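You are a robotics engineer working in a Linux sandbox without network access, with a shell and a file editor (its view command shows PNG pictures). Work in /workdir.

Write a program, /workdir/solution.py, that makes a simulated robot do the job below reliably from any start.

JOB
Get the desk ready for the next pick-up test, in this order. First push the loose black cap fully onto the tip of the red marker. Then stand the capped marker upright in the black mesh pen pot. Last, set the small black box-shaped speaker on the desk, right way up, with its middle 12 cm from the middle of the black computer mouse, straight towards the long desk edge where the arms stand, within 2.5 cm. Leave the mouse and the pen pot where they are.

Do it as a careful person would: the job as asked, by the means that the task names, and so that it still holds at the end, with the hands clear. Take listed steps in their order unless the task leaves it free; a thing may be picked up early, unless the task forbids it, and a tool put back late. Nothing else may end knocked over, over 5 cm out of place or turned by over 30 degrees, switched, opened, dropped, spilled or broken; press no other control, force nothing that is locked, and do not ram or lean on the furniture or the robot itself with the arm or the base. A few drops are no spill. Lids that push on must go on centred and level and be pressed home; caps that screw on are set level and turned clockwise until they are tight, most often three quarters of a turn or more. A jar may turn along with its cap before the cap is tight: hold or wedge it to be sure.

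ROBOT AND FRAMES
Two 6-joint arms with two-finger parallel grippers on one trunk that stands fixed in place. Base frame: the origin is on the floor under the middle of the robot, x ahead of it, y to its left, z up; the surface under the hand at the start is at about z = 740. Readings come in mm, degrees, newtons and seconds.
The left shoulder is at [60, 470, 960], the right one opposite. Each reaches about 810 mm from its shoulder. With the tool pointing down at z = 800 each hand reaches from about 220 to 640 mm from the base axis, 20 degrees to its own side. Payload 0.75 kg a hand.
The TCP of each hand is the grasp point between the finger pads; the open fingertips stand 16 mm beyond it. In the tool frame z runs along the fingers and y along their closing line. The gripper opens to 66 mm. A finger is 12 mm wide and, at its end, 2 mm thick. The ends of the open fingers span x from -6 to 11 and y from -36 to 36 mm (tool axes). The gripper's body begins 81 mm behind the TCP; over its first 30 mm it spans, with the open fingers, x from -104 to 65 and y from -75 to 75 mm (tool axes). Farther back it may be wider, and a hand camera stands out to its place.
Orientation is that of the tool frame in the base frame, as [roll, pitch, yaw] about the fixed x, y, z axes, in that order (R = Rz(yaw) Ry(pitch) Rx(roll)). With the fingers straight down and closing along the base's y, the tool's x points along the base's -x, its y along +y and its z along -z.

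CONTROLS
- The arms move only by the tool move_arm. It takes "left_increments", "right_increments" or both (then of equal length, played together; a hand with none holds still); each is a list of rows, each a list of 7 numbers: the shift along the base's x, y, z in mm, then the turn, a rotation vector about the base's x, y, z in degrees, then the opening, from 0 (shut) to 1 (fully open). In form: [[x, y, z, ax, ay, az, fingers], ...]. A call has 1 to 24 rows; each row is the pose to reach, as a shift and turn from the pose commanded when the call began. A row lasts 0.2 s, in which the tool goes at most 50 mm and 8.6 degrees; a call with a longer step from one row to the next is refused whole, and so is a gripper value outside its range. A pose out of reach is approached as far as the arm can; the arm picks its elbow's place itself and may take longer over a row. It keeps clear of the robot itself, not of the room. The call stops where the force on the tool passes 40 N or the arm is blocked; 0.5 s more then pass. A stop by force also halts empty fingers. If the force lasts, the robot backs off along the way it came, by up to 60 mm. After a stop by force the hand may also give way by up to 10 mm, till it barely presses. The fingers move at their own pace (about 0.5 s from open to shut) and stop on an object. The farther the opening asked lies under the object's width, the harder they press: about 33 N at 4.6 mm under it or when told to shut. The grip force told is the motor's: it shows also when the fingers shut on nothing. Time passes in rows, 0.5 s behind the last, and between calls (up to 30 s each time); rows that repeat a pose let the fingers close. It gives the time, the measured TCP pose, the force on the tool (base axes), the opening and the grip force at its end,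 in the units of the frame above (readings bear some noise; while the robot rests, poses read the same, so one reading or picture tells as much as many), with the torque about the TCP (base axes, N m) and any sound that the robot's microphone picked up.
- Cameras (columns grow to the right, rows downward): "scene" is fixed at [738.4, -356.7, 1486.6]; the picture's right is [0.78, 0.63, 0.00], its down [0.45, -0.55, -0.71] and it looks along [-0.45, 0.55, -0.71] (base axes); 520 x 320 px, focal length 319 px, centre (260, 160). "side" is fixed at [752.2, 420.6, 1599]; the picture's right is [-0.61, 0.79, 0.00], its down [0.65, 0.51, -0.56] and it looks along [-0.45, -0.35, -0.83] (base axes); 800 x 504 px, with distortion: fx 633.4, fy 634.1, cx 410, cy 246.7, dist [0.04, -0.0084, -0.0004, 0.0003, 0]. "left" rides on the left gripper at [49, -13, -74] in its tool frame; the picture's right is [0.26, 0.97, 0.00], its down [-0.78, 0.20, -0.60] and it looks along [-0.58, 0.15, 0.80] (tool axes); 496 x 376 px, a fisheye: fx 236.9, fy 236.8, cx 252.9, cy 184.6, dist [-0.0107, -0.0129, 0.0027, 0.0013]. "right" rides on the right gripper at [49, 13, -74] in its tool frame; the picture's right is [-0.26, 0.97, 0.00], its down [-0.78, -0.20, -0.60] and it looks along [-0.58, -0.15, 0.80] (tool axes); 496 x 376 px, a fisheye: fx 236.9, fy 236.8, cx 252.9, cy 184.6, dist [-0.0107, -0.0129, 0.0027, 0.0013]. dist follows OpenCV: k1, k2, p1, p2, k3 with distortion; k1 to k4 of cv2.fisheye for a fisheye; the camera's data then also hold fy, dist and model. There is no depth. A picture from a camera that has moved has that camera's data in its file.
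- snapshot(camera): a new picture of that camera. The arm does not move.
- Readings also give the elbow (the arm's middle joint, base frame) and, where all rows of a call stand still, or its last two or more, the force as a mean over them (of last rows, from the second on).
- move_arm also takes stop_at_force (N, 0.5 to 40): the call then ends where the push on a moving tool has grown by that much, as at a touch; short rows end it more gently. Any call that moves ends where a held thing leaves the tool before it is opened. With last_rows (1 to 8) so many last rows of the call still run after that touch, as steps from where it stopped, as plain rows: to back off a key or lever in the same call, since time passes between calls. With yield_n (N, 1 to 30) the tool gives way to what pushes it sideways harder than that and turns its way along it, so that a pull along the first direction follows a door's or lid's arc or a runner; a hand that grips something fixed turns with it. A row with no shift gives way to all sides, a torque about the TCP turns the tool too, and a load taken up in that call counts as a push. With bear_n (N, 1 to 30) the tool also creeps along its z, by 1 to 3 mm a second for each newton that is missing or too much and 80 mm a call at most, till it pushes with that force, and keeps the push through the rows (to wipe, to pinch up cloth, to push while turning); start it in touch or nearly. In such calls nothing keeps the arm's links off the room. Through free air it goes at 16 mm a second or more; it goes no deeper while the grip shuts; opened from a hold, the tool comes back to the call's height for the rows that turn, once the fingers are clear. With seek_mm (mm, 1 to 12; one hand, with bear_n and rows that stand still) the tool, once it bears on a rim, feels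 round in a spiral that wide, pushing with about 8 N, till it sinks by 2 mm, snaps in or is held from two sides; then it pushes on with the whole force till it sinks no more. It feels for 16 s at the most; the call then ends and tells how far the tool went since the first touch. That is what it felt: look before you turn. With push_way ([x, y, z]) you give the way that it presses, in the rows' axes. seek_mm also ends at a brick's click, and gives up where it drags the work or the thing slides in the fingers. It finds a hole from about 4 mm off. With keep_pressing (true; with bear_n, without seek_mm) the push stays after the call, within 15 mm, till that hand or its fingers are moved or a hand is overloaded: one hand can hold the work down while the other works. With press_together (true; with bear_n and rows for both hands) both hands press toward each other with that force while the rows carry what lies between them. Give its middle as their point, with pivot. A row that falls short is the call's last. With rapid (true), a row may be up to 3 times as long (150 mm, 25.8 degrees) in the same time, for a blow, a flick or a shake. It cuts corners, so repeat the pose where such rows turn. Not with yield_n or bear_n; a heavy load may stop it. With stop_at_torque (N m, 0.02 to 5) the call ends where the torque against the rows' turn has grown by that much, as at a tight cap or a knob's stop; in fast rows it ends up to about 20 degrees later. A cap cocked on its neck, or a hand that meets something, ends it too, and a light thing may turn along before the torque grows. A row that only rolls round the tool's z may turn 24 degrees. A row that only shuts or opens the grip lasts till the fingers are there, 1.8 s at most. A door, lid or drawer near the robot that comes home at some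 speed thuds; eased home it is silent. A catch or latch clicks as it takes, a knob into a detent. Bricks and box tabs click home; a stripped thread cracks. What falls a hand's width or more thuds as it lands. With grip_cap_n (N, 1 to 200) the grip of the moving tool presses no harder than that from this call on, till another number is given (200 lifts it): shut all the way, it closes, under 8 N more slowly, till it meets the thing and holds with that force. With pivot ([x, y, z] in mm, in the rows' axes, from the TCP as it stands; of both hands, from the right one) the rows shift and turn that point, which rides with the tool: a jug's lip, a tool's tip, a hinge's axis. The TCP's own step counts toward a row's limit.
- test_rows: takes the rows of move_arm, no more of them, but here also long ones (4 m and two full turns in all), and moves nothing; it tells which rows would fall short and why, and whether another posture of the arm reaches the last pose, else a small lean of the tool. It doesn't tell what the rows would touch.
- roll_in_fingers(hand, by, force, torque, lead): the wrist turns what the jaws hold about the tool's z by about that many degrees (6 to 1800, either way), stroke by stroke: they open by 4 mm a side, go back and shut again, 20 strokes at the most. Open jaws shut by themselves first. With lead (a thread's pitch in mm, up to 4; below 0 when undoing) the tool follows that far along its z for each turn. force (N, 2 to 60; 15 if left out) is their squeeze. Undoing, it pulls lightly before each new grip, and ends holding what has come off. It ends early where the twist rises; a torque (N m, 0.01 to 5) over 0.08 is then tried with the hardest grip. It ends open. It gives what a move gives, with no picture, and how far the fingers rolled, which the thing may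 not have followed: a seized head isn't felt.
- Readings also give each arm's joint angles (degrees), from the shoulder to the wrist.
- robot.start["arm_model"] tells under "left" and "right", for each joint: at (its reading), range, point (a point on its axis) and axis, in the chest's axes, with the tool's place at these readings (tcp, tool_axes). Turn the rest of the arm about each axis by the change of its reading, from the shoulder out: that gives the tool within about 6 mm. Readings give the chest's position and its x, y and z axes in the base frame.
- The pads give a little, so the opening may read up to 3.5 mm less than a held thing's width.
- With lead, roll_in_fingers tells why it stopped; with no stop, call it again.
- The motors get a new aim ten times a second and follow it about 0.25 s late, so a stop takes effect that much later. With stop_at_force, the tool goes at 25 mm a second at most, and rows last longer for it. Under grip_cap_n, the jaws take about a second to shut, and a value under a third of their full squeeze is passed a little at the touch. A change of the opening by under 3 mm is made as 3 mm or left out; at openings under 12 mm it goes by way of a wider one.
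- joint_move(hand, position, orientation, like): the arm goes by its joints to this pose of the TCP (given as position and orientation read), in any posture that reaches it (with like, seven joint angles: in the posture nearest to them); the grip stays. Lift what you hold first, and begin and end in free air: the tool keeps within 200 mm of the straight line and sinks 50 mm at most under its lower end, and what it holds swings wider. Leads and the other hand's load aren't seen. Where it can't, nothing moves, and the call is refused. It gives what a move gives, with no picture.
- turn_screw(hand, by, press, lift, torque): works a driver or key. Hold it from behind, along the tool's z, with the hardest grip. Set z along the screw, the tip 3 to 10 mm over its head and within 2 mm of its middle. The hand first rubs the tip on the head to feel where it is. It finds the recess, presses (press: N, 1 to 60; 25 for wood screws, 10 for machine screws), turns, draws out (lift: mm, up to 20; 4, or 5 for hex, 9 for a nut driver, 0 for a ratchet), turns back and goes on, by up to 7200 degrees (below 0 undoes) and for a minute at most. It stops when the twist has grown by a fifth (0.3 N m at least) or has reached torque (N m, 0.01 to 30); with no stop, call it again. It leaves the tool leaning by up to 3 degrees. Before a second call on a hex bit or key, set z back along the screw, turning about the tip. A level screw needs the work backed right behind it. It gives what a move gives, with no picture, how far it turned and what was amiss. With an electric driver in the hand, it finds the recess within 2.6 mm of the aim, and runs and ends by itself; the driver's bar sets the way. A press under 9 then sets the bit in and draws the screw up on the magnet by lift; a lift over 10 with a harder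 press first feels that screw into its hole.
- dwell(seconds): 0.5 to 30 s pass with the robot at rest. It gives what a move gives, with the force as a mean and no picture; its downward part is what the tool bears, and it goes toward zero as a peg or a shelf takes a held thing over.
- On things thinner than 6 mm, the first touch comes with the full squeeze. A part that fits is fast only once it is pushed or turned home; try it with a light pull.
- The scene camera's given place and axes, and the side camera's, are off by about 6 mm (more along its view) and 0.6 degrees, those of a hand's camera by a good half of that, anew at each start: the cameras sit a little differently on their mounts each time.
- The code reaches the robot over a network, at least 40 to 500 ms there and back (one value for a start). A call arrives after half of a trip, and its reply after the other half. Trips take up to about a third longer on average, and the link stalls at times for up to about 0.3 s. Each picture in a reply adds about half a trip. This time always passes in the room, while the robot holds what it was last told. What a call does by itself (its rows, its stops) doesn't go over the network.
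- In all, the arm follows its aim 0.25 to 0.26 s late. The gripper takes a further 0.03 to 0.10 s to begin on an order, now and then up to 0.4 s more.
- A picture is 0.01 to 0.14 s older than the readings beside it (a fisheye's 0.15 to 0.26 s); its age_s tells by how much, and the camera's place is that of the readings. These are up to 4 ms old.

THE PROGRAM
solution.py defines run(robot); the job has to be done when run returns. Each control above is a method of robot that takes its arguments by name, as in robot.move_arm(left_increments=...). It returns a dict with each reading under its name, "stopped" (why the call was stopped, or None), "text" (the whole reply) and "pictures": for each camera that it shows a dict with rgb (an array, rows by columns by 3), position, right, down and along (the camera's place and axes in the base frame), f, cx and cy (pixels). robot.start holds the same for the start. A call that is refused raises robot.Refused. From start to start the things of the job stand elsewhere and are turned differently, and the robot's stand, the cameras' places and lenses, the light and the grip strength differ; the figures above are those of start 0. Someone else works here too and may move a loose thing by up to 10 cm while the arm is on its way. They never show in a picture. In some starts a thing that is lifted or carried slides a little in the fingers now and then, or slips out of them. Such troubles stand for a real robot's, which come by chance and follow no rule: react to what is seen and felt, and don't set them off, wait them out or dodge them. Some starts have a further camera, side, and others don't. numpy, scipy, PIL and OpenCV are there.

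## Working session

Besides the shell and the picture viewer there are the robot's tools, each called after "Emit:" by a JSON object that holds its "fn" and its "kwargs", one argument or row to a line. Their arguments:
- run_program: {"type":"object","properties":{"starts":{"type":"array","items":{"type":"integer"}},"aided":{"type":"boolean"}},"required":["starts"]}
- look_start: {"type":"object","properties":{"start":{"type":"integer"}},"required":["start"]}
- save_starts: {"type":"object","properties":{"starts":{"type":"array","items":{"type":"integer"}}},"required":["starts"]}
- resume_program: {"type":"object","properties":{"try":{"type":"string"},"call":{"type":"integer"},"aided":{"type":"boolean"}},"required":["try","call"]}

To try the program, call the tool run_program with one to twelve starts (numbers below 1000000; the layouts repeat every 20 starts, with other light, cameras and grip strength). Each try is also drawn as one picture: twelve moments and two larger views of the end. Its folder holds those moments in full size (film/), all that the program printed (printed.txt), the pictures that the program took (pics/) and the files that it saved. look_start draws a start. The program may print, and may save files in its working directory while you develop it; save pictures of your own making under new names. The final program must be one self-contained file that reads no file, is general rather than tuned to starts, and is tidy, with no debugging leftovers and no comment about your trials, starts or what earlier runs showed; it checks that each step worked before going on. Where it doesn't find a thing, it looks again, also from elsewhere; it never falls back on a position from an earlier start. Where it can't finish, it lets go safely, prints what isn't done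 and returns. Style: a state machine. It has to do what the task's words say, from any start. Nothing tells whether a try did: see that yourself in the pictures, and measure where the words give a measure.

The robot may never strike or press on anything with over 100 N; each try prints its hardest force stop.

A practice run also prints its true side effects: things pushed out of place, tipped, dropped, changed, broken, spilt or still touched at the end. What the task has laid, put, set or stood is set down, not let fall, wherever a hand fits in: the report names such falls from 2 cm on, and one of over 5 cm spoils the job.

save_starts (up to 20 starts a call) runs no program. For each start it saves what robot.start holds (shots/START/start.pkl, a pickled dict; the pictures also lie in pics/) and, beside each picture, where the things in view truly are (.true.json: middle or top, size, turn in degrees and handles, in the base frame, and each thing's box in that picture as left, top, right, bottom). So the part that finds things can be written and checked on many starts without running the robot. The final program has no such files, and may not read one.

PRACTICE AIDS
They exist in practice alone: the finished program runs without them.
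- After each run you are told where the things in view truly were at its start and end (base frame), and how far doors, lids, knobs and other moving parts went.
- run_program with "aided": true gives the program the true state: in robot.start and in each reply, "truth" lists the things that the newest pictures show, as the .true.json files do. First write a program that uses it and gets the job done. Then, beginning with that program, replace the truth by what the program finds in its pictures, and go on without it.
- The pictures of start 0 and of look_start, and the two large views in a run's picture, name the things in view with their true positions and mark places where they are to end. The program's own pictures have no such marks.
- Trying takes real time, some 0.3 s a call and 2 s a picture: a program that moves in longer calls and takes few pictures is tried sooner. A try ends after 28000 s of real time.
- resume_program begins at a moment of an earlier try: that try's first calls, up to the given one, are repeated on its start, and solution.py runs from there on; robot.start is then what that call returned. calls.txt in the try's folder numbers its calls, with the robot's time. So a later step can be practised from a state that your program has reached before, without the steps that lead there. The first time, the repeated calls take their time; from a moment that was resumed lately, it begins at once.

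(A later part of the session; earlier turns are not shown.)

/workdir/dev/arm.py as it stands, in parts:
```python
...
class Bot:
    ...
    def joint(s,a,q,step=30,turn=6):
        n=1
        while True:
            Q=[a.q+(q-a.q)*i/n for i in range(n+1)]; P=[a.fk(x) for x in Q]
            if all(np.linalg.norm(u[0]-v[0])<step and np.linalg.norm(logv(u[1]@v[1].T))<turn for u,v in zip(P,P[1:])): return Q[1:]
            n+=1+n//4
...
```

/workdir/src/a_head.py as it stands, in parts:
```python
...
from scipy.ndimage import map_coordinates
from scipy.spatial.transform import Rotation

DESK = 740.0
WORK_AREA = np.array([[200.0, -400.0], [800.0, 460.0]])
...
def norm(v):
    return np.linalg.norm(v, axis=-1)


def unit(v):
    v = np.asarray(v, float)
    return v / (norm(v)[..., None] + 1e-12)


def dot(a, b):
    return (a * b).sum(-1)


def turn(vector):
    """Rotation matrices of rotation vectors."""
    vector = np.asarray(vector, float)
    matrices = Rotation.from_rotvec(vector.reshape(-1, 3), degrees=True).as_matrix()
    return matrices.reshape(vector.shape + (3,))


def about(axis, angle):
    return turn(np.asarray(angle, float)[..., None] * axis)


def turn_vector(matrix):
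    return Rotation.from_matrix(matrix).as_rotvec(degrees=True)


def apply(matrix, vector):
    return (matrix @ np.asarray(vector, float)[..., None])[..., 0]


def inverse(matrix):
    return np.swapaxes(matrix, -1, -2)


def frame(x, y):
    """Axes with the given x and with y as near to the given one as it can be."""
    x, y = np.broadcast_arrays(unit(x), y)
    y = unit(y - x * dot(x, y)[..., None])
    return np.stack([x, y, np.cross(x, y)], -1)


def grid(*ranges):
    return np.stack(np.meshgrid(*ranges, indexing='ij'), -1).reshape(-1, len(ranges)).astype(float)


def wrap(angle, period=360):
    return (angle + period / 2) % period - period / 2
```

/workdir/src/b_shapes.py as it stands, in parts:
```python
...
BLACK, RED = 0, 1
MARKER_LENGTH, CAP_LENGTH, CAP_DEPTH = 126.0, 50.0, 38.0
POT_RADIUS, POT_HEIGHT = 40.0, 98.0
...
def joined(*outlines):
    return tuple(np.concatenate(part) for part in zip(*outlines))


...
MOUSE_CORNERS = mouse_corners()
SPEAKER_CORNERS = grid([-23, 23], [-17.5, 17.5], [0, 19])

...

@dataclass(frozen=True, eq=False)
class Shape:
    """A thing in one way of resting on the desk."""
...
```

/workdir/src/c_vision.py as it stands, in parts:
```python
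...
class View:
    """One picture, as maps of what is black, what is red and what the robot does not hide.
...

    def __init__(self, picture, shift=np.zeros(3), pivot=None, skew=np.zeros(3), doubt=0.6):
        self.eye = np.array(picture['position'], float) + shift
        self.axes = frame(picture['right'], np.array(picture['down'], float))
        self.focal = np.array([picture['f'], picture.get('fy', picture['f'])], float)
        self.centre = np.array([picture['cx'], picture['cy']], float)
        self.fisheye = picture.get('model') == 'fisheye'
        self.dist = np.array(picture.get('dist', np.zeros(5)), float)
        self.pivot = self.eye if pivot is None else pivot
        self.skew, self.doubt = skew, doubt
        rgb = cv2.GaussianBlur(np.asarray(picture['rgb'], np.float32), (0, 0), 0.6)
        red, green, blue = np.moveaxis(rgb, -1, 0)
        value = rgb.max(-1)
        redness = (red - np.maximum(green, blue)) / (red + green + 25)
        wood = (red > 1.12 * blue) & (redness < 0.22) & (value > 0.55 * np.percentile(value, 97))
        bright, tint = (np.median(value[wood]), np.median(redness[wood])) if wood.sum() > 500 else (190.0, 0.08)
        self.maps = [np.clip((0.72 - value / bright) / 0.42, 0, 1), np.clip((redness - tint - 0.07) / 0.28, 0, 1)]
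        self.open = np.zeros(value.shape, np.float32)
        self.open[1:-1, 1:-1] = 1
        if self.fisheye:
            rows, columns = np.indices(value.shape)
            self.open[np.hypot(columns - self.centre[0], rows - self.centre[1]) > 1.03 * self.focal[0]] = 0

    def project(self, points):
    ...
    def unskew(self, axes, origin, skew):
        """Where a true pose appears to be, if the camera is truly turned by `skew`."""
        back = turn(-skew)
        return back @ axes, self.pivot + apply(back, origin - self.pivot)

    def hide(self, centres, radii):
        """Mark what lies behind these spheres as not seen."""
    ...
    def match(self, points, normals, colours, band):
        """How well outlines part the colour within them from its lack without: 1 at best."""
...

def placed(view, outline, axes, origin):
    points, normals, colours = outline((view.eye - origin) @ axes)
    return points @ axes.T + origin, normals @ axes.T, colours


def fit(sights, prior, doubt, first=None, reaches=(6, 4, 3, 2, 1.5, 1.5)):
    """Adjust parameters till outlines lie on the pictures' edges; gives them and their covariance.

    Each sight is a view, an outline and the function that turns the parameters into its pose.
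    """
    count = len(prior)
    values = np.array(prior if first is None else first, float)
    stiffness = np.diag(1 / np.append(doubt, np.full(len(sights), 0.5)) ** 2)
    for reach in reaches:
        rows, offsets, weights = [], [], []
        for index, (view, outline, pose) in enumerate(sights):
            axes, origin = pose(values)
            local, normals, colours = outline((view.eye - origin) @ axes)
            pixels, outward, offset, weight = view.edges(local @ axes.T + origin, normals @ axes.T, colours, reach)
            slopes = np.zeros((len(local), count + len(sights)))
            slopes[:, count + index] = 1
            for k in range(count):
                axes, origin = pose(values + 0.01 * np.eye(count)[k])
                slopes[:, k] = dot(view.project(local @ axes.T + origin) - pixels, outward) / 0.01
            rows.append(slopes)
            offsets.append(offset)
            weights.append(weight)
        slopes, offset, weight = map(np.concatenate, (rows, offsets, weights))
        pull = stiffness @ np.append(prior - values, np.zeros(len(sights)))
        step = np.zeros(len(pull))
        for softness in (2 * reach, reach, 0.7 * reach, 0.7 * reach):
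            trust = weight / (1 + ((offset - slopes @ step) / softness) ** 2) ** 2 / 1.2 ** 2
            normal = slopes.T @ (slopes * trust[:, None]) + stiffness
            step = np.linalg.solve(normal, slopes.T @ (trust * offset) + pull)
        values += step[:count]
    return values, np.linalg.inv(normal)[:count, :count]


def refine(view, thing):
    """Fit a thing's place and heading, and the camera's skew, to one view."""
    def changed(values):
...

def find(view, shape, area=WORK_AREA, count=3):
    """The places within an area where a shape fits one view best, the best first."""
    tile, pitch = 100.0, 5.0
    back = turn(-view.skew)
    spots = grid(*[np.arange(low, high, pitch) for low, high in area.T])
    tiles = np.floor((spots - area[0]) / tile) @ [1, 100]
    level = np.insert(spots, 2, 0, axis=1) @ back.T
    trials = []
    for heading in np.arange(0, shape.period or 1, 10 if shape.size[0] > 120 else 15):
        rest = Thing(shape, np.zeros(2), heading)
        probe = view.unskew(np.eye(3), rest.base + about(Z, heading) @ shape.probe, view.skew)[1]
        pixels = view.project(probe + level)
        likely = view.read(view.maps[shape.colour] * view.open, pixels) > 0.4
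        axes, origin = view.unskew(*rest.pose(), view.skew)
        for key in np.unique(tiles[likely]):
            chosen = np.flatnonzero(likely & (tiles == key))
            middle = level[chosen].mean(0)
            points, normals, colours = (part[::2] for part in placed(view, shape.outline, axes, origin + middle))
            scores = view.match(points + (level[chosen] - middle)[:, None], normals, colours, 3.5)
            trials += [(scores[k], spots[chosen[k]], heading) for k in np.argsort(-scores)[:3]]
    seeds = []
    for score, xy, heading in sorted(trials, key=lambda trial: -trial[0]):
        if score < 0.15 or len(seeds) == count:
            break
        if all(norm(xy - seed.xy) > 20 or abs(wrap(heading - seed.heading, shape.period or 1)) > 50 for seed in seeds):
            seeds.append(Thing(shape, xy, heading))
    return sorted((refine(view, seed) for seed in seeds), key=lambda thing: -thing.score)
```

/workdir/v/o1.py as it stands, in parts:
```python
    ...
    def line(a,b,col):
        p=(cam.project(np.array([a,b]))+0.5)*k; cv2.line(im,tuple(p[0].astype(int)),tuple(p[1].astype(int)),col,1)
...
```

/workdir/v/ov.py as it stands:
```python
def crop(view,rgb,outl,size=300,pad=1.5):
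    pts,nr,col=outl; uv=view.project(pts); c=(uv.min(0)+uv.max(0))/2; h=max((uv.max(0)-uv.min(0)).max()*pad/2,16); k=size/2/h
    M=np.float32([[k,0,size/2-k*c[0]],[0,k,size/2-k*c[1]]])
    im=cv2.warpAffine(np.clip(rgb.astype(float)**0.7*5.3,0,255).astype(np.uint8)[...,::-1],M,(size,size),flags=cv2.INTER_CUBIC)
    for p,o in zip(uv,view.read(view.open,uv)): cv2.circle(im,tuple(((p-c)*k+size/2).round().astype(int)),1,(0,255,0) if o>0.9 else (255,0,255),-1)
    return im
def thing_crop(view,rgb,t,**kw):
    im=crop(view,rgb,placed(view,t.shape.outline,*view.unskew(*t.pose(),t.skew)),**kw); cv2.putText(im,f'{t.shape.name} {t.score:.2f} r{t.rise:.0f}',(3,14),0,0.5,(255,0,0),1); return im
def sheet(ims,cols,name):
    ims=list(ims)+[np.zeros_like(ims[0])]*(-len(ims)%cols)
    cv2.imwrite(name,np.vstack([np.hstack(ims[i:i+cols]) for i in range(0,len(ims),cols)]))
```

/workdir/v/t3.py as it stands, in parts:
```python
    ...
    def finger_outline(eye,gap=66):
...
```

```bash
cd /workdir; python3 - <<'EOF'
s=open('src/c_vision.py').read()
i=s.index('def placed('); j=s.index('def find(')
s=s[:i]+'''def placed(view, outline, axes, origin):
    """An outline in the base frame; of many poses, the rim that the middle one shows is used for all."""
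    middle = axes.size // 18
    points, normals, colours = outline((view.eye - origin.reshape(-1, 3)[middle]) @ axes.reshape(-1, 3, 3)[middle])
    return points @ inverse(axes) + origin[..., None, :], normals @ inverse(axes), colours


@dataclass
class Sight:
    """An outline in a view, with the function that turns parameters into its axes and origin."""
    view: View
    outline: object
    pose: object

    def score(self, values, band=1.8):
        return self.view.match(*placed(self.view, self.outline, *self.pose(values)), band)


def search(sights, values, indices, *ranges):
    """The parameters that fit best of all on a grid around the given ones."""
    steps = grid(*ranges)
    trials = np.tile(values, (len(steps), 1))
    trials[:, indices] += steps
    return trials[np.argmax(sum(sight.score(trials, 3) for sight in sights) - 0.002 * norm(steps))]


def fit(sights, prior, spread, first=None, reaches=(6, 4, 3, 2, 1.5, 1.5)):
    """Adjust parameters till the outlines lie on the pictures' edges; gives them and their covariance."""
    count, extra = len(prior), len(sights)
    values = np.array(prior if first is None else first, float)
    stiffness = 4 * np.eye(count + extra)
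    stiffness[:count, :count] = np.linalg.inv(spread)
    nudges = 0.01 * np.vstack([np.zeros(count), np.eye(count)])
    for reach in reaches:
        parts = []
        for sight, blur in zip(sights, np.eye(extra)):
            points, normals, colours = placed(sight.view, sight.outline, *sight.pose(values + nudges))
            pixels, outward, offset, weight = sight.view.edges(points[0], normals[0], colours, reach)
            slopes = dot(sight.view.project(points[1:]) - pixels, outward).T / 0.01
            parts.append((np.hstack([slopes, np.tile(blur, (len(slopes), 1))]), offset, weight))
        slopes, offset, weight = joined(*parts)
        pull = stiffness @ np.append(prior - values, np.zeros(extra))
        step = np.zeros(count + extra)
        for softness in (2 * reach, reach, 0.7 * reach, 0.7 * reach):
            trust = 0.7 * weight / (1 + ((offset - slopes @ step) / softness) ** 2) ** 2
            normal = slopes.T @ (slopes * trust[:, None]) + stiffness
            step = np.linalg.solve(normal, slopes.T @ (trust * offset) + pull)
        values += step[:count]
    return values, np.linalg.inv(normal)[:count, :count]


def refine(view, thing):
    """Fit a thing's place, heading and height, and the camera's skew, to one view."""
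    shape = thing.shape
    sight = Sight(view, shape.outline, lambda v: view.unskew(*shape.pose(v[..., :3], v[..., 3]), v[..., 4:]))
    doubt = np.array([80, 80, 1.1 * view.doubt, 30, *[view.doubt] * 3]) + 0.01
    values, _ = fit([sight], np.r_[thing.xy, DESK, thing.heading, view.skew], np.diag(doubt ** 2))
    return Thing(shape, values[:3], values[3] if shape.period else 0.0, float(sight.score(values)), values[4:])


def find(view, shape, area=WORK_AREA, count=3):
    """The places within an area where a shape fits one view best, the best first."""
    spots = grid(*[np.arange(low, high, 5) for low, high in area.T], [DESK])
    tiles = (spots[:, :2] - area[0]) // 100 @ [1, 100]
    colour = view.maps[shape.colour] * view.open
    trials = []
    for heading in np.arange(0, shape.period or 1, 10 if shape.size[0] > 120 else 15):
        probes = view.unskew(np.eye(3), spots + about(Z, heading) @ shape.probe, view.skew)[1]
        likely = view.read(colour, view.project(probes)) > 0.4
        for tile in np.unique(tiles[likely]):
            bases = spots[likely & (tiles == tile)]
            poses = view.unskew(*shape.pose(bases, np.full(len(bases), heading)), view.skew)
            points, normals, colours = placed(view, shape.outline, *poses)
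            scores = view.match(points[:, ::2], normals[:, ::2], colours[::2], 3.5)
            trials += [Thing(shape, bases[k], heading, scores[k]) for k in np.argsort(-scores)[:3]]
    seeds = []
    for trial in best_first(trials):
        if trial.score > 0.15 and len(seeds) < count and not any(trial.near(seed, 20, 50) for seed in seeds):
            seeds.append(trial)
    return best_first(refine(view, seed) for seed in seeds)


def best_first(things):
    return sorted(things, key=lambda thing: -thing.score)


'''
s=s.replace("skew=np.zeros(3), doubt=0.6):","skew=np.zeros(3), doubt=0.0):")
open('src/c_vision.py','w').write(s)

s=open('src/b_shapes.py').read()
i=s.index('@dataclass(frozen=True, eq=False)\nclass Shape')
s=s[:i]+'''def finger_outline(eye):
    """The edges of the fully open fingers, in the tool's axes."""
    edges = [((7.4, 34, 16.8), (15.5, 50, -22), 16, X), ((7.4, 32.7, 16.8), (-2.3, 32.7, 16.8), 5, Z),
             ((-2.3, 32.7, 16.8), (-18.9, 37, -35), 14, -X)]
    parts = []
    for mirror in ([1, 1, 1], [1, -1, 1]):
        for start, end, count, outward in edges:
            points = np.linspace(start, end, count + 2)[1:-1] * mirror
            normals = unit(np.cross(points[-1] - points[0], points - eye))
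            parts.append((points, normals * np.sign(normals @ outward)[:, None], np.full(count, BLACK)))
    return joined(*parts)


@dataclass(frozen=True, eq=False)
class Shape:
    """A thing in one way of resting on the desk."""
    name: str
    outline: object
    size: tuple                 # length along its heading, width, height
    rounding: float             # of its corners, seen from above
    period: float               # it looks the same after this turn; 0 if it is round
    least: float                # score that a sighting needs
    probe: tuple                # a point on it that has the colour below
    colour: int = BLACK
    origin: tuple = (0, 0, 0)   # of its outline, from the desk under its middle
    axes: np.ndarray = field(default_factory=lambda: np.eye(3))

    def pose(self, base, heading):
        rest = about(Z, heading)
        return rest @ self.axes, base + apply(rest, self.origin)


MARKER = Shape('marker', marker_outline, (126, 12, 12), 6, 360, 0.38, (20, 0, 6), RED, (63, 0, 6))
CAPPED = Shape('marker', capped_outline, (138, 13, 13), 6, 360, 0.38, (-45, 0, 6), RED, (57, 0, 6))
CAP = Shape('cap', cap_outline, (14, 14, 50), 7, 0, 0.5, (0, 0, 20), axes=frame(-Z, Y))
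FALLEN_CAP = Shape('cap', cap_outline, (50, 14, 14), 6, 360, 0.5, (0, 0, 6), origin=(25, 0, 6.5))
MOUSE = Shape('mouse', mouse_outline, (106, 62, 39), 22, 360, 0.46, (0, 24, 10))
SPEAKER = Shape('speaker', speaker_outline, (46, 35, 20), 2, 180, 0.42, (19, 13, 15))
POT = Shape('pot', pot_outline, (80, 80, POT_HEIGHT), 40, 0, 0.27, (0, 0, 3))
FULL_POT = replace(POT, size=(90, 90, 142), rounding=45)


@dataclass(eq=False)
class Thing:
    """A shape at a place on the desk, with its score and the camera's skew where it was seen."""
    shape: Shape
    base: np.ndarray
    heading: float
    score: float = 1.0
    skew: np.ndarray = field(default_factory=lambda: np.zeros(3))

    @property
    def xy(self):
        return self.base[:2]

    def pose(self):
        return self.shape.pose(self.base, self.heading)

    def near(self, other, distance, angle):
        return (self.shape is other.shape and norm(self.xy - other.xy) < distance
                and abs(wrap(self.heading - other.heading, self.shape.period or 1)) < angle)

    def distance(self, points):
        """From points to the upright prism that holds the thing."""
        size, rounding = np.array(self.shape.size), self.shape.rounding
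        local = (points - np.append(self.xy, DESK)) @ about(Z, self.heading)
        beside = norm(np.maximum(abs(local[..., :2]) - size[:2] / 2 + rounding, 0)) - rounding
        above = local[..., 2] - size[2]
        return np.hypot(np.maximum(beside, 0), np.maximum(above, 0)) + np.minimum(np.maximum(beside, above), 0)


'''
s=s.replace("grid([-23, 23], [-17.5, 17.5], [0, 19])","grid([-22.5, 22.5], [-17, 17], [0, 19])")
open('src/b_shapes.py','w').write(s)
EOF
cat > src/d_arm.py <<'EOF'
# ---------------------------------------------------------------- arms

FULL_OPENING = 66.0
PLATFORM_EDGE, PLATFORM_TOP = 190.0, 860.0
PAD = np.array([2.5, 0, 0])     # middle line of the finger pads, in the tool's axes
FINGERTIP = 16.4


def finger_spheres():
    """Spheres (x, y, z, radius) that fill one finger; y counts from its pad."""
    spheres = []
    for z in (14, 9, 3, -4, -12, -21, -31, -42, -54, -66):
        low, high = -2.3 - 0.3 * (17 - z), 7.4 + 0.2 * (17 - z)
        thickness = min(1.5 + (0.42 if z > -25 else 0.66) * (17 - z), 44)
        radius = np.clip(thickness / 2, 2.5, 12)
        for x in np.linspace(low + radius, high - radius, 3 if z > 0 else 2):
            spheres += [(x, y, z, radius) for y in {radius, max(radius, thickness - radius)}]
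    return np.array(spheres)


FINGER_SPHERES = finger_spheres()
HAND_SPHERES = np.array(
    [(x, y, -95, 22) for x in (-5, 15) for y in (-56, -28, 0, 28, 56)]
    + [(-80, 0, -108, 30), (-42, 0, -120, 20), (52, -14, -82, 19), (52, 14, -82, 19), (45, 0, -108, 22),
       (0, 0, -135, 36), (0, 0, -170, 38), (0, 0, -205, 40)], float)


class Trouble(Exception):
    """A step did not go as planned; the desk has to be looked at again."""


@dataclass(eq=False)
class Held:
    """A thing in the fingers: the axes and origin of its outline, in the tool's axes."""
    shape: Shape
    axes: np.ndarray
    origin: np.ndarray

    def spheres(self):
        if self.shape is SPEAKER:
            centres, radius = grid([-13, 13], [-8, 8], [10]), 12
        else:
            front = CAP_LENGTH - CAP_DEPTH if self.shape is CAPPED else 0
            back = CAP_LENGTH if self.shape.name == 'cap' else MARKER_LENGTH
            centres, radius = grid(np.linspace(front - 5, 5 - back, int(back / 8)), [0], [0]), 7
        return np.insert(centres @ self.axes.T + self.origin, 3, radius, axis=1)


class Arm:
    """One arm: its kinematics, its latest readings and what it was last told."""
    SLACK = np.array([0.15, 1.0, 0.42, 0.15, 0.18, 0.1])    # what friction holds back of each joint's command
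    STIFFNESS = np.array([175, 180, 380, 68, 110, 30])      # N m per radian
    ELBOW_OFFSET = 11.3

    def __init__(self, name, start):
        model = start['arm_model'][name]
        points = np.array(model['point'])
        self.name, self.side = name, 1 if name == 'left' else -1
        self.shoulder = points[1] + start['chest position'][2] * Z
        self.upper, self.fore = norm(points[3] - points[1]), norm(points[5] - points[3])
        self.hand = norm(np.array(model['tcp']) - points[5])
        self.grip, self.held = 1.0, None
        self.skew = np.zeros(3)     # from the hand's axes as read to the true ones
        self.mount = np.zeros(3)    # from the camera's given place to the true one
        self.read(start)
        self.restart()

    def read(self, reply):
        self.position = np.array(reply[self.name + '_position'], float)
        self.axes = Rotation.from_euler('xyz', reply[self.name + '_orientation'], degrees=True).as_matrix()
        self.opening = reply[self.name + '_opening']
        self.joints = self.solve(self.position, self.axes)

    def restart(self):
        """Take the measured pose as the commanded one."""
        self.command, self.sag, self.slack = self.joints, np.zeros(6), np.zeros(6)

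    def links(self, joints):
        """Elbow, wrist, TCP and tool axes."""
        q = np.moveaxis(joints, -1, 0)
        swing = about(Z, q[0])
        forearm = swing @ about(Y, q[1] + q[2])
        axes = forearm @ about(Z, q[3]) @ about(Y, q[4]) @ about(Z, q[5])
        elbow = self.shoulder + self.upper * (swing @ about(Y, q[1] + self.ELBOW_OFFSET))[..., 2]
        wrist = elbow + self.fore * forearm[..., 2]
        return elbow, wrist, wrist + self.hand * axes[..., 2], axes

    def solve(self, position, axes):
        """Joint angles for tool poses; out of reach, the elbow comes out straight."""
        x, y, z = np.moveaxis(position - self.hand * axes[..., 2] - self.shoulder, -1, 0)
        bend = np.arccos(np.clip((x * x + y * y + z * z - self.upper ** 2 - self.fore ** 2)
                                 / (2 * self.upper * self.fore), -1, 1))
        lean = np.arctan2(np.hypot(x, y), z) - np.arctan2(self.fore * np.sin(bend),
                                                          self.upper + self.fore * np.cos(bend))
        swing, lean, bend = np.degrees([np.arctan2(y, x), lean, bend])
        m = inverse(about(Z, swing) @ about(Y, lean + bend)) @ axes
        wrist = np.degrees([np.arctan2(m[..., 1, 2], m[..., 0, 2]), np.arccos(np.clip(m[..., 2, 2], -1, 1)),
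                            np.arctan2(m[..., 2, 1], -m[..., 2, 0])])
        return np.stack([swing, lean - self.ELBOW_OFFSET, bend + self.ELBOW_OFFSET, *wrist], -1)

    @staticmethod
    def strain(joints):
        """How awkward postures are: under 1 is easy, infinite is not to be taken."""
        q = np.moveaxis(joints, -1, 0)
        cost = ((np.maximum(70 - q[2], 0) / 15) ** 2 + (np.maximum(q[2] - 130, 0) / 12) ** 2
                + (q[3] / 120) ** 4 + ((q[4] - 70) / 45) ** 4 + (q[5] / 155) ** 6)
        allowed = ((q[1] > -90) & (q[1] < 68) & (q[2] > 30) & (q[2] < 160) & (abs(q[3]) < 160)
                   & (q[4] > 14) & (q[4] < 121) & (abs(q[5]) < 166))
        return np.where(allowed, cost, np.inf)

    def jacobian(self, point):
        """Shift of a point that rides with the tool (mm), and turn (degrees), per degree of each joint."""
        _, _, positions, axes = self.links(self.joints + 0.01 * np.vstack([np.zeros(6), np.eye(6)]))
        points = positions + apply(axes, (point - positions[0]) @ axes[0])
        return np.hstack([points[1:] - points[0], turn_vector(axes[1:] @ axes[0].T)]).T / 0.01

    def lean_for(self, force, point):
        """How far the joints must be told beyond where they are, to push with a force at a point."""
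        torques = np.degrees(self.jacobian(point)[:3]).T @ force / 1000
        return np.degrees(torques / self.STIFFNESS)

    def spheres(self, joints=None, opening=None, loaded=True):
        """Centres and radii of spheres that fill the fingers, the hand, the arm and what it holds."""
        elbow, wrist, position, axes = self.links(self.joints if joints is None else joints)
        finger = FINGER_SPHERES + [0, (self.opening if opening is None else opening) / 2, 0, 0]
        load = [self.held.spheres()] if self.held and loaded else []
        local = np.vstack([finger, finger * [1, -1, 1, 1], *load, HAND_SPHERES])
        steps = np.linspace(0, 1, 7)[1:, None]
        centres = [local[:, :3] @ inverse(axes) + position[..., None, :],
                   wrist[..., None, :] + steps * (elbow - wrist)[..., None, :],
                   elbow[..., None, :] + steps * (self.shoulder - elbow)[..., None, :]]
        return np.concatenate(centres, -2), np.append(local[:, 3], np.full(12, 42))

    def as_read(self, axes):
        """The axes to be read when the hand truly has the given ones."""
        return turn(-self.skew) @ axes

    def lookout(self, target, distance=300):
        """A pose from which the hand's camera looks down on a point of the desk."""
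        outward = unit(np.append(target - self.shoulder[:2], 0))
        axes = frame(-outward, np.cross(Z, outward)) @ about(Y, 20)
        return np.append(target, DESK) - distance * axes[:, 2], axes


def gap_between(first, second):
    """The least gap between two sets of spheres; of the many small ones, every third is taken."""
    (a, a_radii), (b, b_radii) = [(centres[..., keep, :], radii[keep]) for centres, radii in (first, second)
                                  for keep in [(radii > 15) | (np.arange(len(radii)) % 3 == 0)]]
    return (norm(a[..., :, None, :] - b[..., None, :, :]) - a_radii[:, None] - b_radii).min((-1, -2))


def gap_to_room(spheres, things):
    """The least gap from spheres to the things and the robot's platform, and from the large ones to the desk."""
    centres, radii = spheres
    platform = np.maximum(centres[..., 0] - PLATFORM_EDGE, centres[..., 2] - PLATFORM_TOP)
    gaps = [platform[..., :-6] - radii[:-6], (centres[..., 2] - DESK - radii)[..., radii > 15]]
    gaps += [thing.distance(centres) - radii for thing in things]
    return np.min([gap.min(-1) for gap in gaps], axis=0)


def crowding(gap):
    """What a gap to the surroundings costs."""
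    return np.where(gap > 3, (np.maximum(24 - gap, 0) / 8) ** 2, np.inf)


class Body:
    """Moves the arms, making up for their joints' friction and sag."""

    def __init__(self, robot):
        self.robot = robot
        self.arms = [Arm(name, robot.start) for name in ('left', 'right')]
        self.heard = ''

    def other(self, arm):
        return self.arms[arm is self.arms[0]]

    def send(self, rows, **options):
        """One call; raises Trouble where it was stopped or a held thing is gone."""
        arguments = {arm.name + '_increments': np.asarray(table, float).tolist() for arm, table in rows.items()}
        reply = self.robot.move_arm(**arguments, **options)
        self.heard += str(reply.get('heard') or '')
        trouble = reply['stopped']
        for arm in self.arms:
            arm.read(reply)
            if arm in rows and (reply['stopped'] or options):
                arm.restart()
            if arm.held and arm.opening < 0.45 * arm.held.shape.size[1]:
                trouble = f'the {arm.held.shape.name} has slipped out of the {arm.name} hand'
                arm.held = None
        if trouble:
            raise Trouble(trouble)

    def command(self, targets):
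        """Send joint commands, one list for each arm and all equally long, in rows short enough."""
        tables = {arm: np.vstack([arm.command, joints]) for arm, joints in targets.items()}
        cuts = 1
        for arm, table in tables.items():
            _, _, positions, axes = arm.links(table)
            cuts = np.maximum(cuts, np.ceil(np.maximum(norm(np.diff(positions, axis=0)) / 44,
                                                       norm(turn_vector(axes[1:] @ inverse(axes[:-1]))) / 7.8)))
        tables = {arm: np.vstack([np.linspace(a, b, int(cut) + 1)[1:] for a, b, cut in zip(table, table[1:], cuts)])
                  for arm, table in tables.items()}
        for first in range(0, int(cuts.sum()), 24):
            rows = {}
            for arm, table in tables.items():
                _, _, positions, axes = arm.links(np.vstack([arm.command, table[first:first + 24]]))
                rows[arm] = np.insert(np.hstack([positions[1:] - positions[0], turn_vector(axes[1:] @ axes[0].T)]),
                                      6, arm.grip, axis=1)
                arm.command = table[first:first + 24][-1]
            self.send(rows)

    def follow(self, paths, free=True):
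        """Take the joints along paths; in free air, learn from where they end how the arms sag."""
        count = max(map(len, paths.values())) + 1
        targets, before = {}, {}
        for arm, path in paths.items():
            path = np.vstack([path, *[path[-1]] * (count - len(path))])
            slacks = [arm.slack]
            for step in np.diff(np.vstack([arm.joints, path]), axis=0):
                slacks.append(np.where(abs(step) > 0.02, np.sign(step) * arm.SLACK, slacks[-1]))
            targets[arm] = path + arm.sag + slacks[1:]
            before[arm] = arm.joints, slacks[-1]
        self.command(targets)
        for arm, (joints, slack) in before.items():
            lag = arm.command - arm.joints
            arm.slack = np.where(abs(arm.joints - joints) > 0.12, slack, np.clip(lag - arm.sag, -arm.SLACK, arm.SLACK))
            if free:
                arm.sag = lag - arm.slack

    def glide(self, arm, position, axes, step=25, free=True):
        """Move the tool in a straight line."""
        twist = turn_vector(axes @ arm.axes.T)
        count = int(max(norm(position - arm.position) / step, norm(twist) / 6)) + 1
        parts = np.linspace(0, 1, count + 1)[1:, None]
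        path = arm.solve(arm.position + parts * (position - arm.position), turn(parts * twist) @ arm.axes)
        if abs(np.diff(np.vstack([arm.joints, path]), axis=0)).max() > 60:
            raise Trouble(f'the {arm.name} wrist cannot follow a straight move')
        self.follow({arm: path}, free)

    def settle(self, arm, position, axes, within=1.0, lever=np.zeros(3)):
        """Correct what is left, at a point of the tool, with the joints of least friction if they will do."""
        weights = np.array([1, 1, 1, 0.8, 0.8, 0.8])
        for _ in range(5):
            point = arm.position + arm.axes @ lever
            error = np.append(position + axes @ lever - point, turn_vector(axes @ arm.axes.T))
            if norm(error[:3]) < within and norm(error[3:]) < max(within, 1):
                return
            slopes = arm.jacobian(point)
            for used in ([0, 3, 4, 5], [0, 2, 3, 4, 5], [0, 1, 2, 3, 4, 5]):
                step = np.zeros(6)
                step[used] = np.linalg.lstsq(slopes[:, used] * weights[:, None], error * weights, rcond=None)[0]
                rest = error - slopes @ step
                if norm(rest[:3]) < 0.6 * within and norm(rest[3:]) < 0.7:
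                    break
            if norm(error[:3]) > 30 or abs(step).max() > 15:
                raise Trouble(f'the {arm.name} hand does not get to its place')
            self.follow({arm: [arm.joints + step]})

    def reach(self, arm, position, axes, within=1.0, step=25, lever=np.zeros(3)):
        self.glide(arm, position, axes, step)
        self.settle(arm, position, axes, within, lever)

    def travel(self, arm, position, axes, things):
        """Go by the joints to a pose, lifting the hand on the way as far as the things need it."""
        goal = arm.solve(position, axes)
        other = self.other(arm).spheres()
        best = None
        for lift, fold in ((0, 0), (4, 0), (8, 0), (13, 0), (20, 0), (20, 15), (32, 25), (45, 45)):
            raised = np.array([0, -lift, fold, 0, 0, 0])
            corners = [arm.joints, arm.joints + raised, goal + raised, goal] if lift else [arm.joints, goal]
            path = np.vstack([np.linspace(a, b, int(np.max(abs(b - a) / [3, 3, 4, 6, 6, 7])) + 2)[1:]
                              for a, b in zip(corners, corners[1:])])
            spheres = arm.spheres(np.vstack([arm.joints, path]), max(arm.opening, arm.grip * FULL_OPENING))
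            gaps = np.min([gap_to_room(spheres, things), gap_between(spheres, other),
                           (spheres[0][..., 2] - spheres[1] - DESK).min(-1)], axis=0)
            steps = np.arange(len(gaps))
            needed = np.minimum(35, np.minimum(gaps[0] + 3 * steps, gaps[-1] + 3 * steps[::-1]) - 4)
            spare = (gaps - needed).min()
            if best is None or spare > best[0]:
                best = spare, path
            if spare >= 0:
                break
        if best[0] < -22:
            raise Trouble(f'there is no free way for the {arm.name} hand')
        self.follow({arm: best[1]})

    def touch_down(self, arm, position, axes):
        """Lower the tool lightly past a pose till the desk bears it; gives the height at which it does."""
        for depth in (6, 11, 16):
            self.glide(arm, position - depth * Z, axes, step=6, free=False)
            if arm.position[2] - (position[2] - depth) > 3:
                return arm.position[2]
        raise Trouble(f'the {arm.name} hand has not met the desk')

    def fingers(self, arm, opening):
        arm.grip = min(opening / FULL_OPENING, 1.0)
        if opening > 0:
            arm.held = None
        self.send({arm: [[0, 0, 0, 0, 0, 0, arm.grip]] * 2})


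EOF
cat > src/e_eyes.py <<'EOF'
# ---------------------------------------------------------------- looking

class Eyes:
    """Finds things with all cameras, and keeps a map of where the desk is bare."""
    CELL = 10
    CELLS = grid(np.arange(150, 900, CELL), np.arange(-700, 800, CELL), [DESK]).reshape(75, 150, 3)

    def __init__(self, body):
        self.body = body
        self.hands = {arm.name: arm for arm in body.arms}
        self.cameras = [name for name in ('scene', 'side', 'left', 'right') if name in body.robot.start['pictures']]
        self.errors = {name: np.zeros(6) for name in self.cameras if name not in self.hands}
        self.free = np.zeros(self.CELLS.shape[:2])

    def picture(self, camera):
        return self.body.robot.snapshot(camera=camera)['pictures'][camera]

    def calibrate(self, arm, picture):
        """Find where the hand's camera truly sits, from its view of the open fingers."""
        sight = Sight(View(picture), finger_outline,
                      lambda v: (np.broadcast_to(arm.axes, v.shape + (3,)), arm.position - v @ arm.axes.T))
        first = search([sight], np.zeros(3), [0, 1, 2], *[np.arange(-10, 11, 2)] * 3)
        mount, _ = fit([sight], np.zeros(3), 10 * np.eye(3), first, (3, 2, 1, 1))
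        if sight.score(mount) > 0.3:
            arm.mount = mount

    def view(self, camera, picture=None, loaded=True, masked=None):
        """A camera's view, with the arms masked out, and what they hold too if `loaded`."""
        picture = picture or self.picture(camera)
        own = self.hands.get(camera)
        if own:
            view = View(picture, own.axes @ own.mount, own.position, own.skew, 3.0)
        else:
            view = View(picture, self.errors[camera][:3], skew=self.errors[camera][3:])
        for arm in masked or self.body.arms:
            centres, radii = arm.spheres(loaded=loaded)
            view.hide(centres, radii + (0.5 if arm is own else 8))
        return view

    @staticmethod
    def sightings(view, shapes, area=WORK_AREA):
        """All places where the shapes fit one view, but for those on a thing found before."""
        taken = np.zeros_like(view.open)
        found = []
        for name in dict.fromkeys(shape.name for shape in shapes):
            seen = []
            for thing in best_first(thing for shape in shapes if shape.name == name
                                    for thing in find(view, shape, area) if thing.score > shape.least):
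                pixels = view.project(placed(view, thing.shape.outline, *view.unskew(*thing.pose(), thing.skew))[0])
                if view.read(taken, (pixels + pixels.mean(0)) / 2).mean() < 0.6 or thing.shape.colour == RED:
                    seen.append((thing, pixels))
            if seen:
                cv2.fillConvexPoly(taken, cv2.convexHull(seen[0][1].round().astype(np.int32)), 1)
            found += [thing for thing, _ in seen]
        return found

    def survey(self, shapes, pictures=None):
        """The things that the cameras agree on, by name, each with the sum of its sightings' scores."""
        views = {camera: self.view(camera, pictures and pictures[camera]) for camera in self.cameras}
        for view in views.values():
            view.trust = view.doubt
            view.doubt = 0.5 * view.doubt
        found = {camera: self.sightings(view, shapes) for camera, view in views.items()}
        groups = {}
        for camera, things in found.items():
            for thing in things:
                group = {other: next((t for t in found[other] if t.near(thing, 40 + 10 * views[other].trust, 25)), None)
                         for other in found}
                group = {other: t for other, t in {**group, camera: thing}.items() if t}
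                score = sum(t.score - 0.6 * t.shape.least for t in group.values())
                if score > groups.get(thing.shape.name, (0,))[0]:
                    groups[thing.shape.name] = score, group
        things = self.adjust(views, groups) if groups else {}
        self.map_desk(views.values(), things)
        return things

    def adjust(self, views, groups):
        """Place the things, and correct the cameras, so that all lines of sight meet."""
        cameras = list(views)
        middles = np.array([[0, 0, min(next(iter(group.values())).shape.size[2] / 2, 30)]
                            for _, group in groups.values()])
        rays = [(row, cameras.index(camera), views[camera].unskew(np.eye(3), thing.base + middles[row], thing.skew)[1])
                for row, (_, group) in enumerate(groups.values()) for camera, thing in group.items()]
        doubts = np.array([[3.5] * 3 + [3.0] * 3 if camera in self.hands else [7.0] * 3 + [0.55] * 3
                           for camera in cameras])

        def split(values):
            return values[:doubts.size].reshape(-1, 6), np.insert(values[doubts.size:].reshape(-1, 2), 2, DESK, axis=1)

        def residuals(values):
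            errors, bases = split(values)
            misses = []
            for row, index, seen in rays:
                view = views[cameras[index]]
                point = view.unskew(np.eye(3), bases[row] + middles[row] - errors[index, :3],
                                    view.skew + errors[index, 3:])[1]
                miss = np.cross(unit(seen - view.eye), point - view.eye) / 1.5
                misses.append(miss / (1 + dot(miss, miss) / 9) ** 0.35)
            return np.append(errors / doubts, misses)

        first = [np.median([thing.xy for thing in group.values()], axis=0) for _, group in groups.values()]
        errors, bases = split(least_squares(residuals, np.append(0 * doubts, first), max_nfev=40).x)
        for camera, error in zip(cameras, errors):
            if camera in self.errors and len(groups) > 2:
                self.errors[camera] = self.errors[camera] + error
        things = {}
        for base, (name, (score, group)) in zip(bases, groups.items()):
            camera = max(group, key=lambda c: group[c].score + (c in self.errors))
            heading = group[camera].heading + (views[camera].skew + errors[cameras.index(camera), 3:]
                                               - group[camera].skew)[2]
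            things[name] = Thing(group[camera].shape, base, heading, score)
        return things

    def map_desk(self, views, things):
        """Note for each cell of the desk how far the nearest dark or unseen one is; small things do not count."""
        bare = np.zeros(self.free.shape, bool)
        for view in views:
            pixels = view.project(view.unskew(np.eye(3), self.CELLS, view.skew)[1])
            if not view.fisheye:
                bare |= view.read(view.open * (cv2.dilate(view.maps[BLACK], np.ones((3, 3))) < 0.45), pixels) > 0.9
        for name in {'marker', 'cap', 'speaker'} & set(things):
            bare |= things[name].distance(self.CELLS) < things[name].shape.size[2] + 10
        self.free = self.CELL * cv2.distanceTransform(np.pad(bare, 1).astype(np.uint8), cv2.DIST_L2, 3)[1:-1, 1:-1]

    def room_at(self, points):
        """How far the desk is bare around points."""
        return View.read(self.free, (points[..., 1::-1] - self.CELLS[0, 0, 1::-1]) / self.CELL)

    def close_look(self, arm, thing, radius, shapes=None):
        """The thing as the hand's camera shows it from near by, or None."""
        view = self.view(arm.name)
        area = thing.xy + np.array([[-radius], [radius]])
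        seen = [refine(view, thing)] + [t for shape in shapes or [thing.shape] for t in find(view, shape, area)]
        seen = max(seen, key=lambda t: t.score - 0.001 * norm(t.xy - thing.xy))
        if seen.score < seen.shape.least + 0.05:
            return None
        arm.skew = seen.skew
        return seen


EOF
sed -i 's/^from scipy.spatial.transform import Rotation/from scipy.optimize import least_squares\nfrom scipy.spatial.transform import Rotation/' src/a_head.py
cat > v/lib.py <<'EOF'
import sys,time,pickle,json,glob
for f in sorted(glob.glob('/workdir/src/[a-y]_*.py')): exec(compile(open(f).read(),f,'exec'))
exec(open('/workdir/v/ov.py').read())
np.set_printoptions(precision=1,suppress=True,linewidth=200)
NAMES={'marker':'red marker','cap':'red marker cap','mouse':'computer mouse','speaker':'small speaker','pot':'pen pot'}
def truth(s):
    th={}
    for c in('scene','side'):
        for t in json.load(open(f'/workdir/shots/{s}/pics/000_{c}.true.json'))['things']: th[t['name']]=t
    return th
class Fake:
    def __init__(s,k): s.start=pickle.load(open(f'/workdir/shots/{k}/start.pkl','rb'))
EOF
cat > v/t4.py <<'EOF'
exec(open('v/lib.py').read())
for drop in(False,True):
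  E=[]
  for s in range(20):
    r=Fake(s); T=truth(s); t0=time.time()
    if drop: del r.start['pictures']['side']
    b=Body(r); e=Eyes(b)
    for a in b.arms: e.calibrate(a,r.start['pictures'][a.name])
    th=e.survey([MOUSE,POT,SPEAKER,MARKER,CAP],r.start['pictures']); line=f'{s:2d}'
    for n in NAMES:
        t=T[NAMES[n]]; g=th.get(n)
        if g: d=g.xy-t['centre'][:2]; E.append(d); line+=f' | {n[:3]} {g.score:.2f} {d[0]:3.0f} {d[1]:3.0f} {wrap(g.heading-t["yaw"]-(0 if n=="speaker" else 90),g.shape.period or 1):3.0f}'
        else: line+=f' | {n[:3]} ------------'
    print(line,'%.1fs'%(time.time()-t0),b.arms[0].mount)
  print('rms',np.sqrt((np.array(E)**2).mean(0)))
EOF
python3 v/t4.py
```

```text
 0 | mar 1.13  -3  -2  -0 | cap 0.92  -4  -2  -0 | mou 0.90  -4  -1   1 | spe 1.47  -4  -3  -1 | pot 1.15  -1  -2  -0 4.6s [-2.1 -1.   2.5]
 1 | mar 1.58   7  -3   0 | cap 1.98   6  -3   0 | mou 1.41   6  -3   2 | spe 1.47   5  -2   0 | pot 1.02   5  -3   0 5.3s [-2.7  2.   6.6]
 2 | mar 1.50   5  -1   0 | cap 1.19   5  -1  -0 | mou 1.18   4  -1   0 | spe 1.55   5  -0  -0 | pot 1.09   4   0  -0 5.2s [-0.3  0.  -0.9]
 3 | mar 0.92   5  -3   0 | cap 1.44   4  -3  -0 | mou 1.20   4  -2   1 | spe 1.29   3  -2   2 | pot 1.25   4  -3   0 5.5s [ 4.1 -0.2 -3.5]
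 4 | mar 1.33   6  -2   0 | cap 1.16   5  -2   0 | mou 0.98   5  -1   2 | spe 1.40   6  -3  -1 | pot 1.30   5  -1   0 4.8s [ 2.6 -0.6 -3.6]
 5 | mar 1.26   4  -0  -0 | cap 1.28   4   0   0 | mou 1.25   4   1   2 | spe 1.52   3  -0   0 | pot 1.29   4  -0   0 5.0s [ 1.4 -3.9  0.9]
 6 | mar 1.81   7  -5  -0 | cap 2.00   6  -6   0 | mou 1.11   7  -5   1 | spe 1.85   6  -4   1 | pot 0.91   5  -3   0 5.9s [ 1.8 -1.  -4.8]
 7 | mar 1.82   2   1   0 | cap 1.50   1   0  -0 | mou 1.32   2   2   2 | spe 1.43   1   1   1 | pot 0.90   1   1   0 5.2s [ 1.8  0.2 -0.1]
 8 | mar 0.99   1   0  -0 | cap 1.37   0  -0  -0 | mou 1.37   1   1   2 | spe 1.19   0  -1   1 | pot 1.04   2  -0   0 5.1s [-2.   3.4 -1.6]
 9 | mar 1.62   4  -2  -0 | cap 1.46   3  -2  -0 | mou 0.90   2  -2   0 | spe 0.84   3  -2   1 | pot 1.01   2  -1   0 4.7s [ 0.3 -0.6  2.3]
10 | mar 1.98   0   1   0 | cap 1.64  -1   0   0 | mou 1.67  -1   1   1 | spe 1.82  -1   1   0 | pot 1.00  -0   1   0 4.8s [-0.9 -1.1 -2. ]
11 | mar 2.02   7   2   1 | cap 1.98   6   3  -0 | mou 1.54   7   1   1 | spe 1.68   5   2   1 | pot 1.26   4   2  -0 5.2s [-3.4  1.8  7. ]
12 | mar 1.56   3  -3   1 | cap 1.76   2  -3  -0 | mou 1.10   1  -1   3 | spe 0.94   1  -2   0 | pot 1.06  -1  -3  -0 5.0s [-3.4  0.4  0.7]
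13 | mar 1.21   4  -1  -0 | cap 1.60   3  -2  -0 | mou 1.18   2  -1   0 | spe 1.18   2  -2   0 | pot 0.96   3  -2   0 4.6s [-8.1  1.2  3.9]
numpy/_core/fromnumeric.py:3860: RuntimeWarning: Mean of empty slice.
  return _methods._mean(a, axis=axis, dtype=dtype,
numpy/_core/_methods.py:144: RuntimeWarning: invalid value encountered in scalar divide
  ret = ret.dtype.type(ret / rcount)
Traceback (most recent call last):
  File "/workdir/v/t4.py", line 9, in <module>
    th=e.survey([MOUSE,POT,SPEAKER,MARKER,CAP],r.start['pictures']); line=f'{s:2d}'
  File "/workdir/src/e_eyes.py", line 63, in survey
    found = {camera: self.sightings(view, shapes) for camera, view in views.items()}
                     ~~~~~~~~~~~~~~^^^^^^^^^^^^^^
  File "/workdir/src/e_eyes.py", line 47, in sightings
    for thing in best_first(thing for shape in shapes if shape.name == name
                 ~~~~~~~~~~^^^^^^^^^^^^^^^^^^^^^^^^^^^^^^^^^^^^^^^^^^^^^^^^
  File "/workdir/src/c_vision.py", line 185, in best_first
    return sorted(things, key=lambda thing: -thing.score)
  File "/workdir/src/e_eyes.py", line 48, in <genexpr>
    for thing in find(view, shape, area) if thing.score > shape.least):
                 ~~~~^^^^^^^^^^^^^^^^^^^
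  File "/workdir/src/c_vision.py", line 181, in find
    return best_first(refine(view, seed) for seed in seeds)
  File "/workdir/src/c_vision.py", line 185, in best_first
    return sorted(things, key=lambda thing: -thing.score)
  File "/workdir/src/c_vision.py", line 181, in <genexpr>
    return best_first(refine(view, seed) for seed in seeds)
                      ~~~~~~^^^^^^^^^^^^
  File "/workdir/src/c_vision.py", line 158, in refine
    values, _ = fit([sight], np.r_[thing.xy, DESK, thing.heading, view.skew], np.diag(doubt ** 2))
                ~~~^^^^^^^^^^^^^^^^^^^^^^^^^^^^^^^^^^^^^^^^^^^^^^^^^^^^^^^^^^^^^^^^^^^^^^^^^^^^^^^
  File "/workdir/src/c_vision.py", line 139, in fit
    pixels, outward, offset, weight = sight.view.edges(points[0], normals[0], colours, reach)
                                      ~~~~~~~~~~~~~~~~^^^^^^^^^^^^^^^^^^^^^^^^^^^^^^^^^^^^^^^
  File "/workdir/src/c_vision.py", line 93, in edges
    smooth = cv2.GaussianBlur(fall, (1, 9), 0, sigmaY=1.5)
cv2.error: OpenCV(4.12.0) /io/opencv/modules/imgproc/src/smooth.dispatch.cpp:618: error: (-215:Assertion failed) !_src.empty() in function 'GaussianBlur'
```

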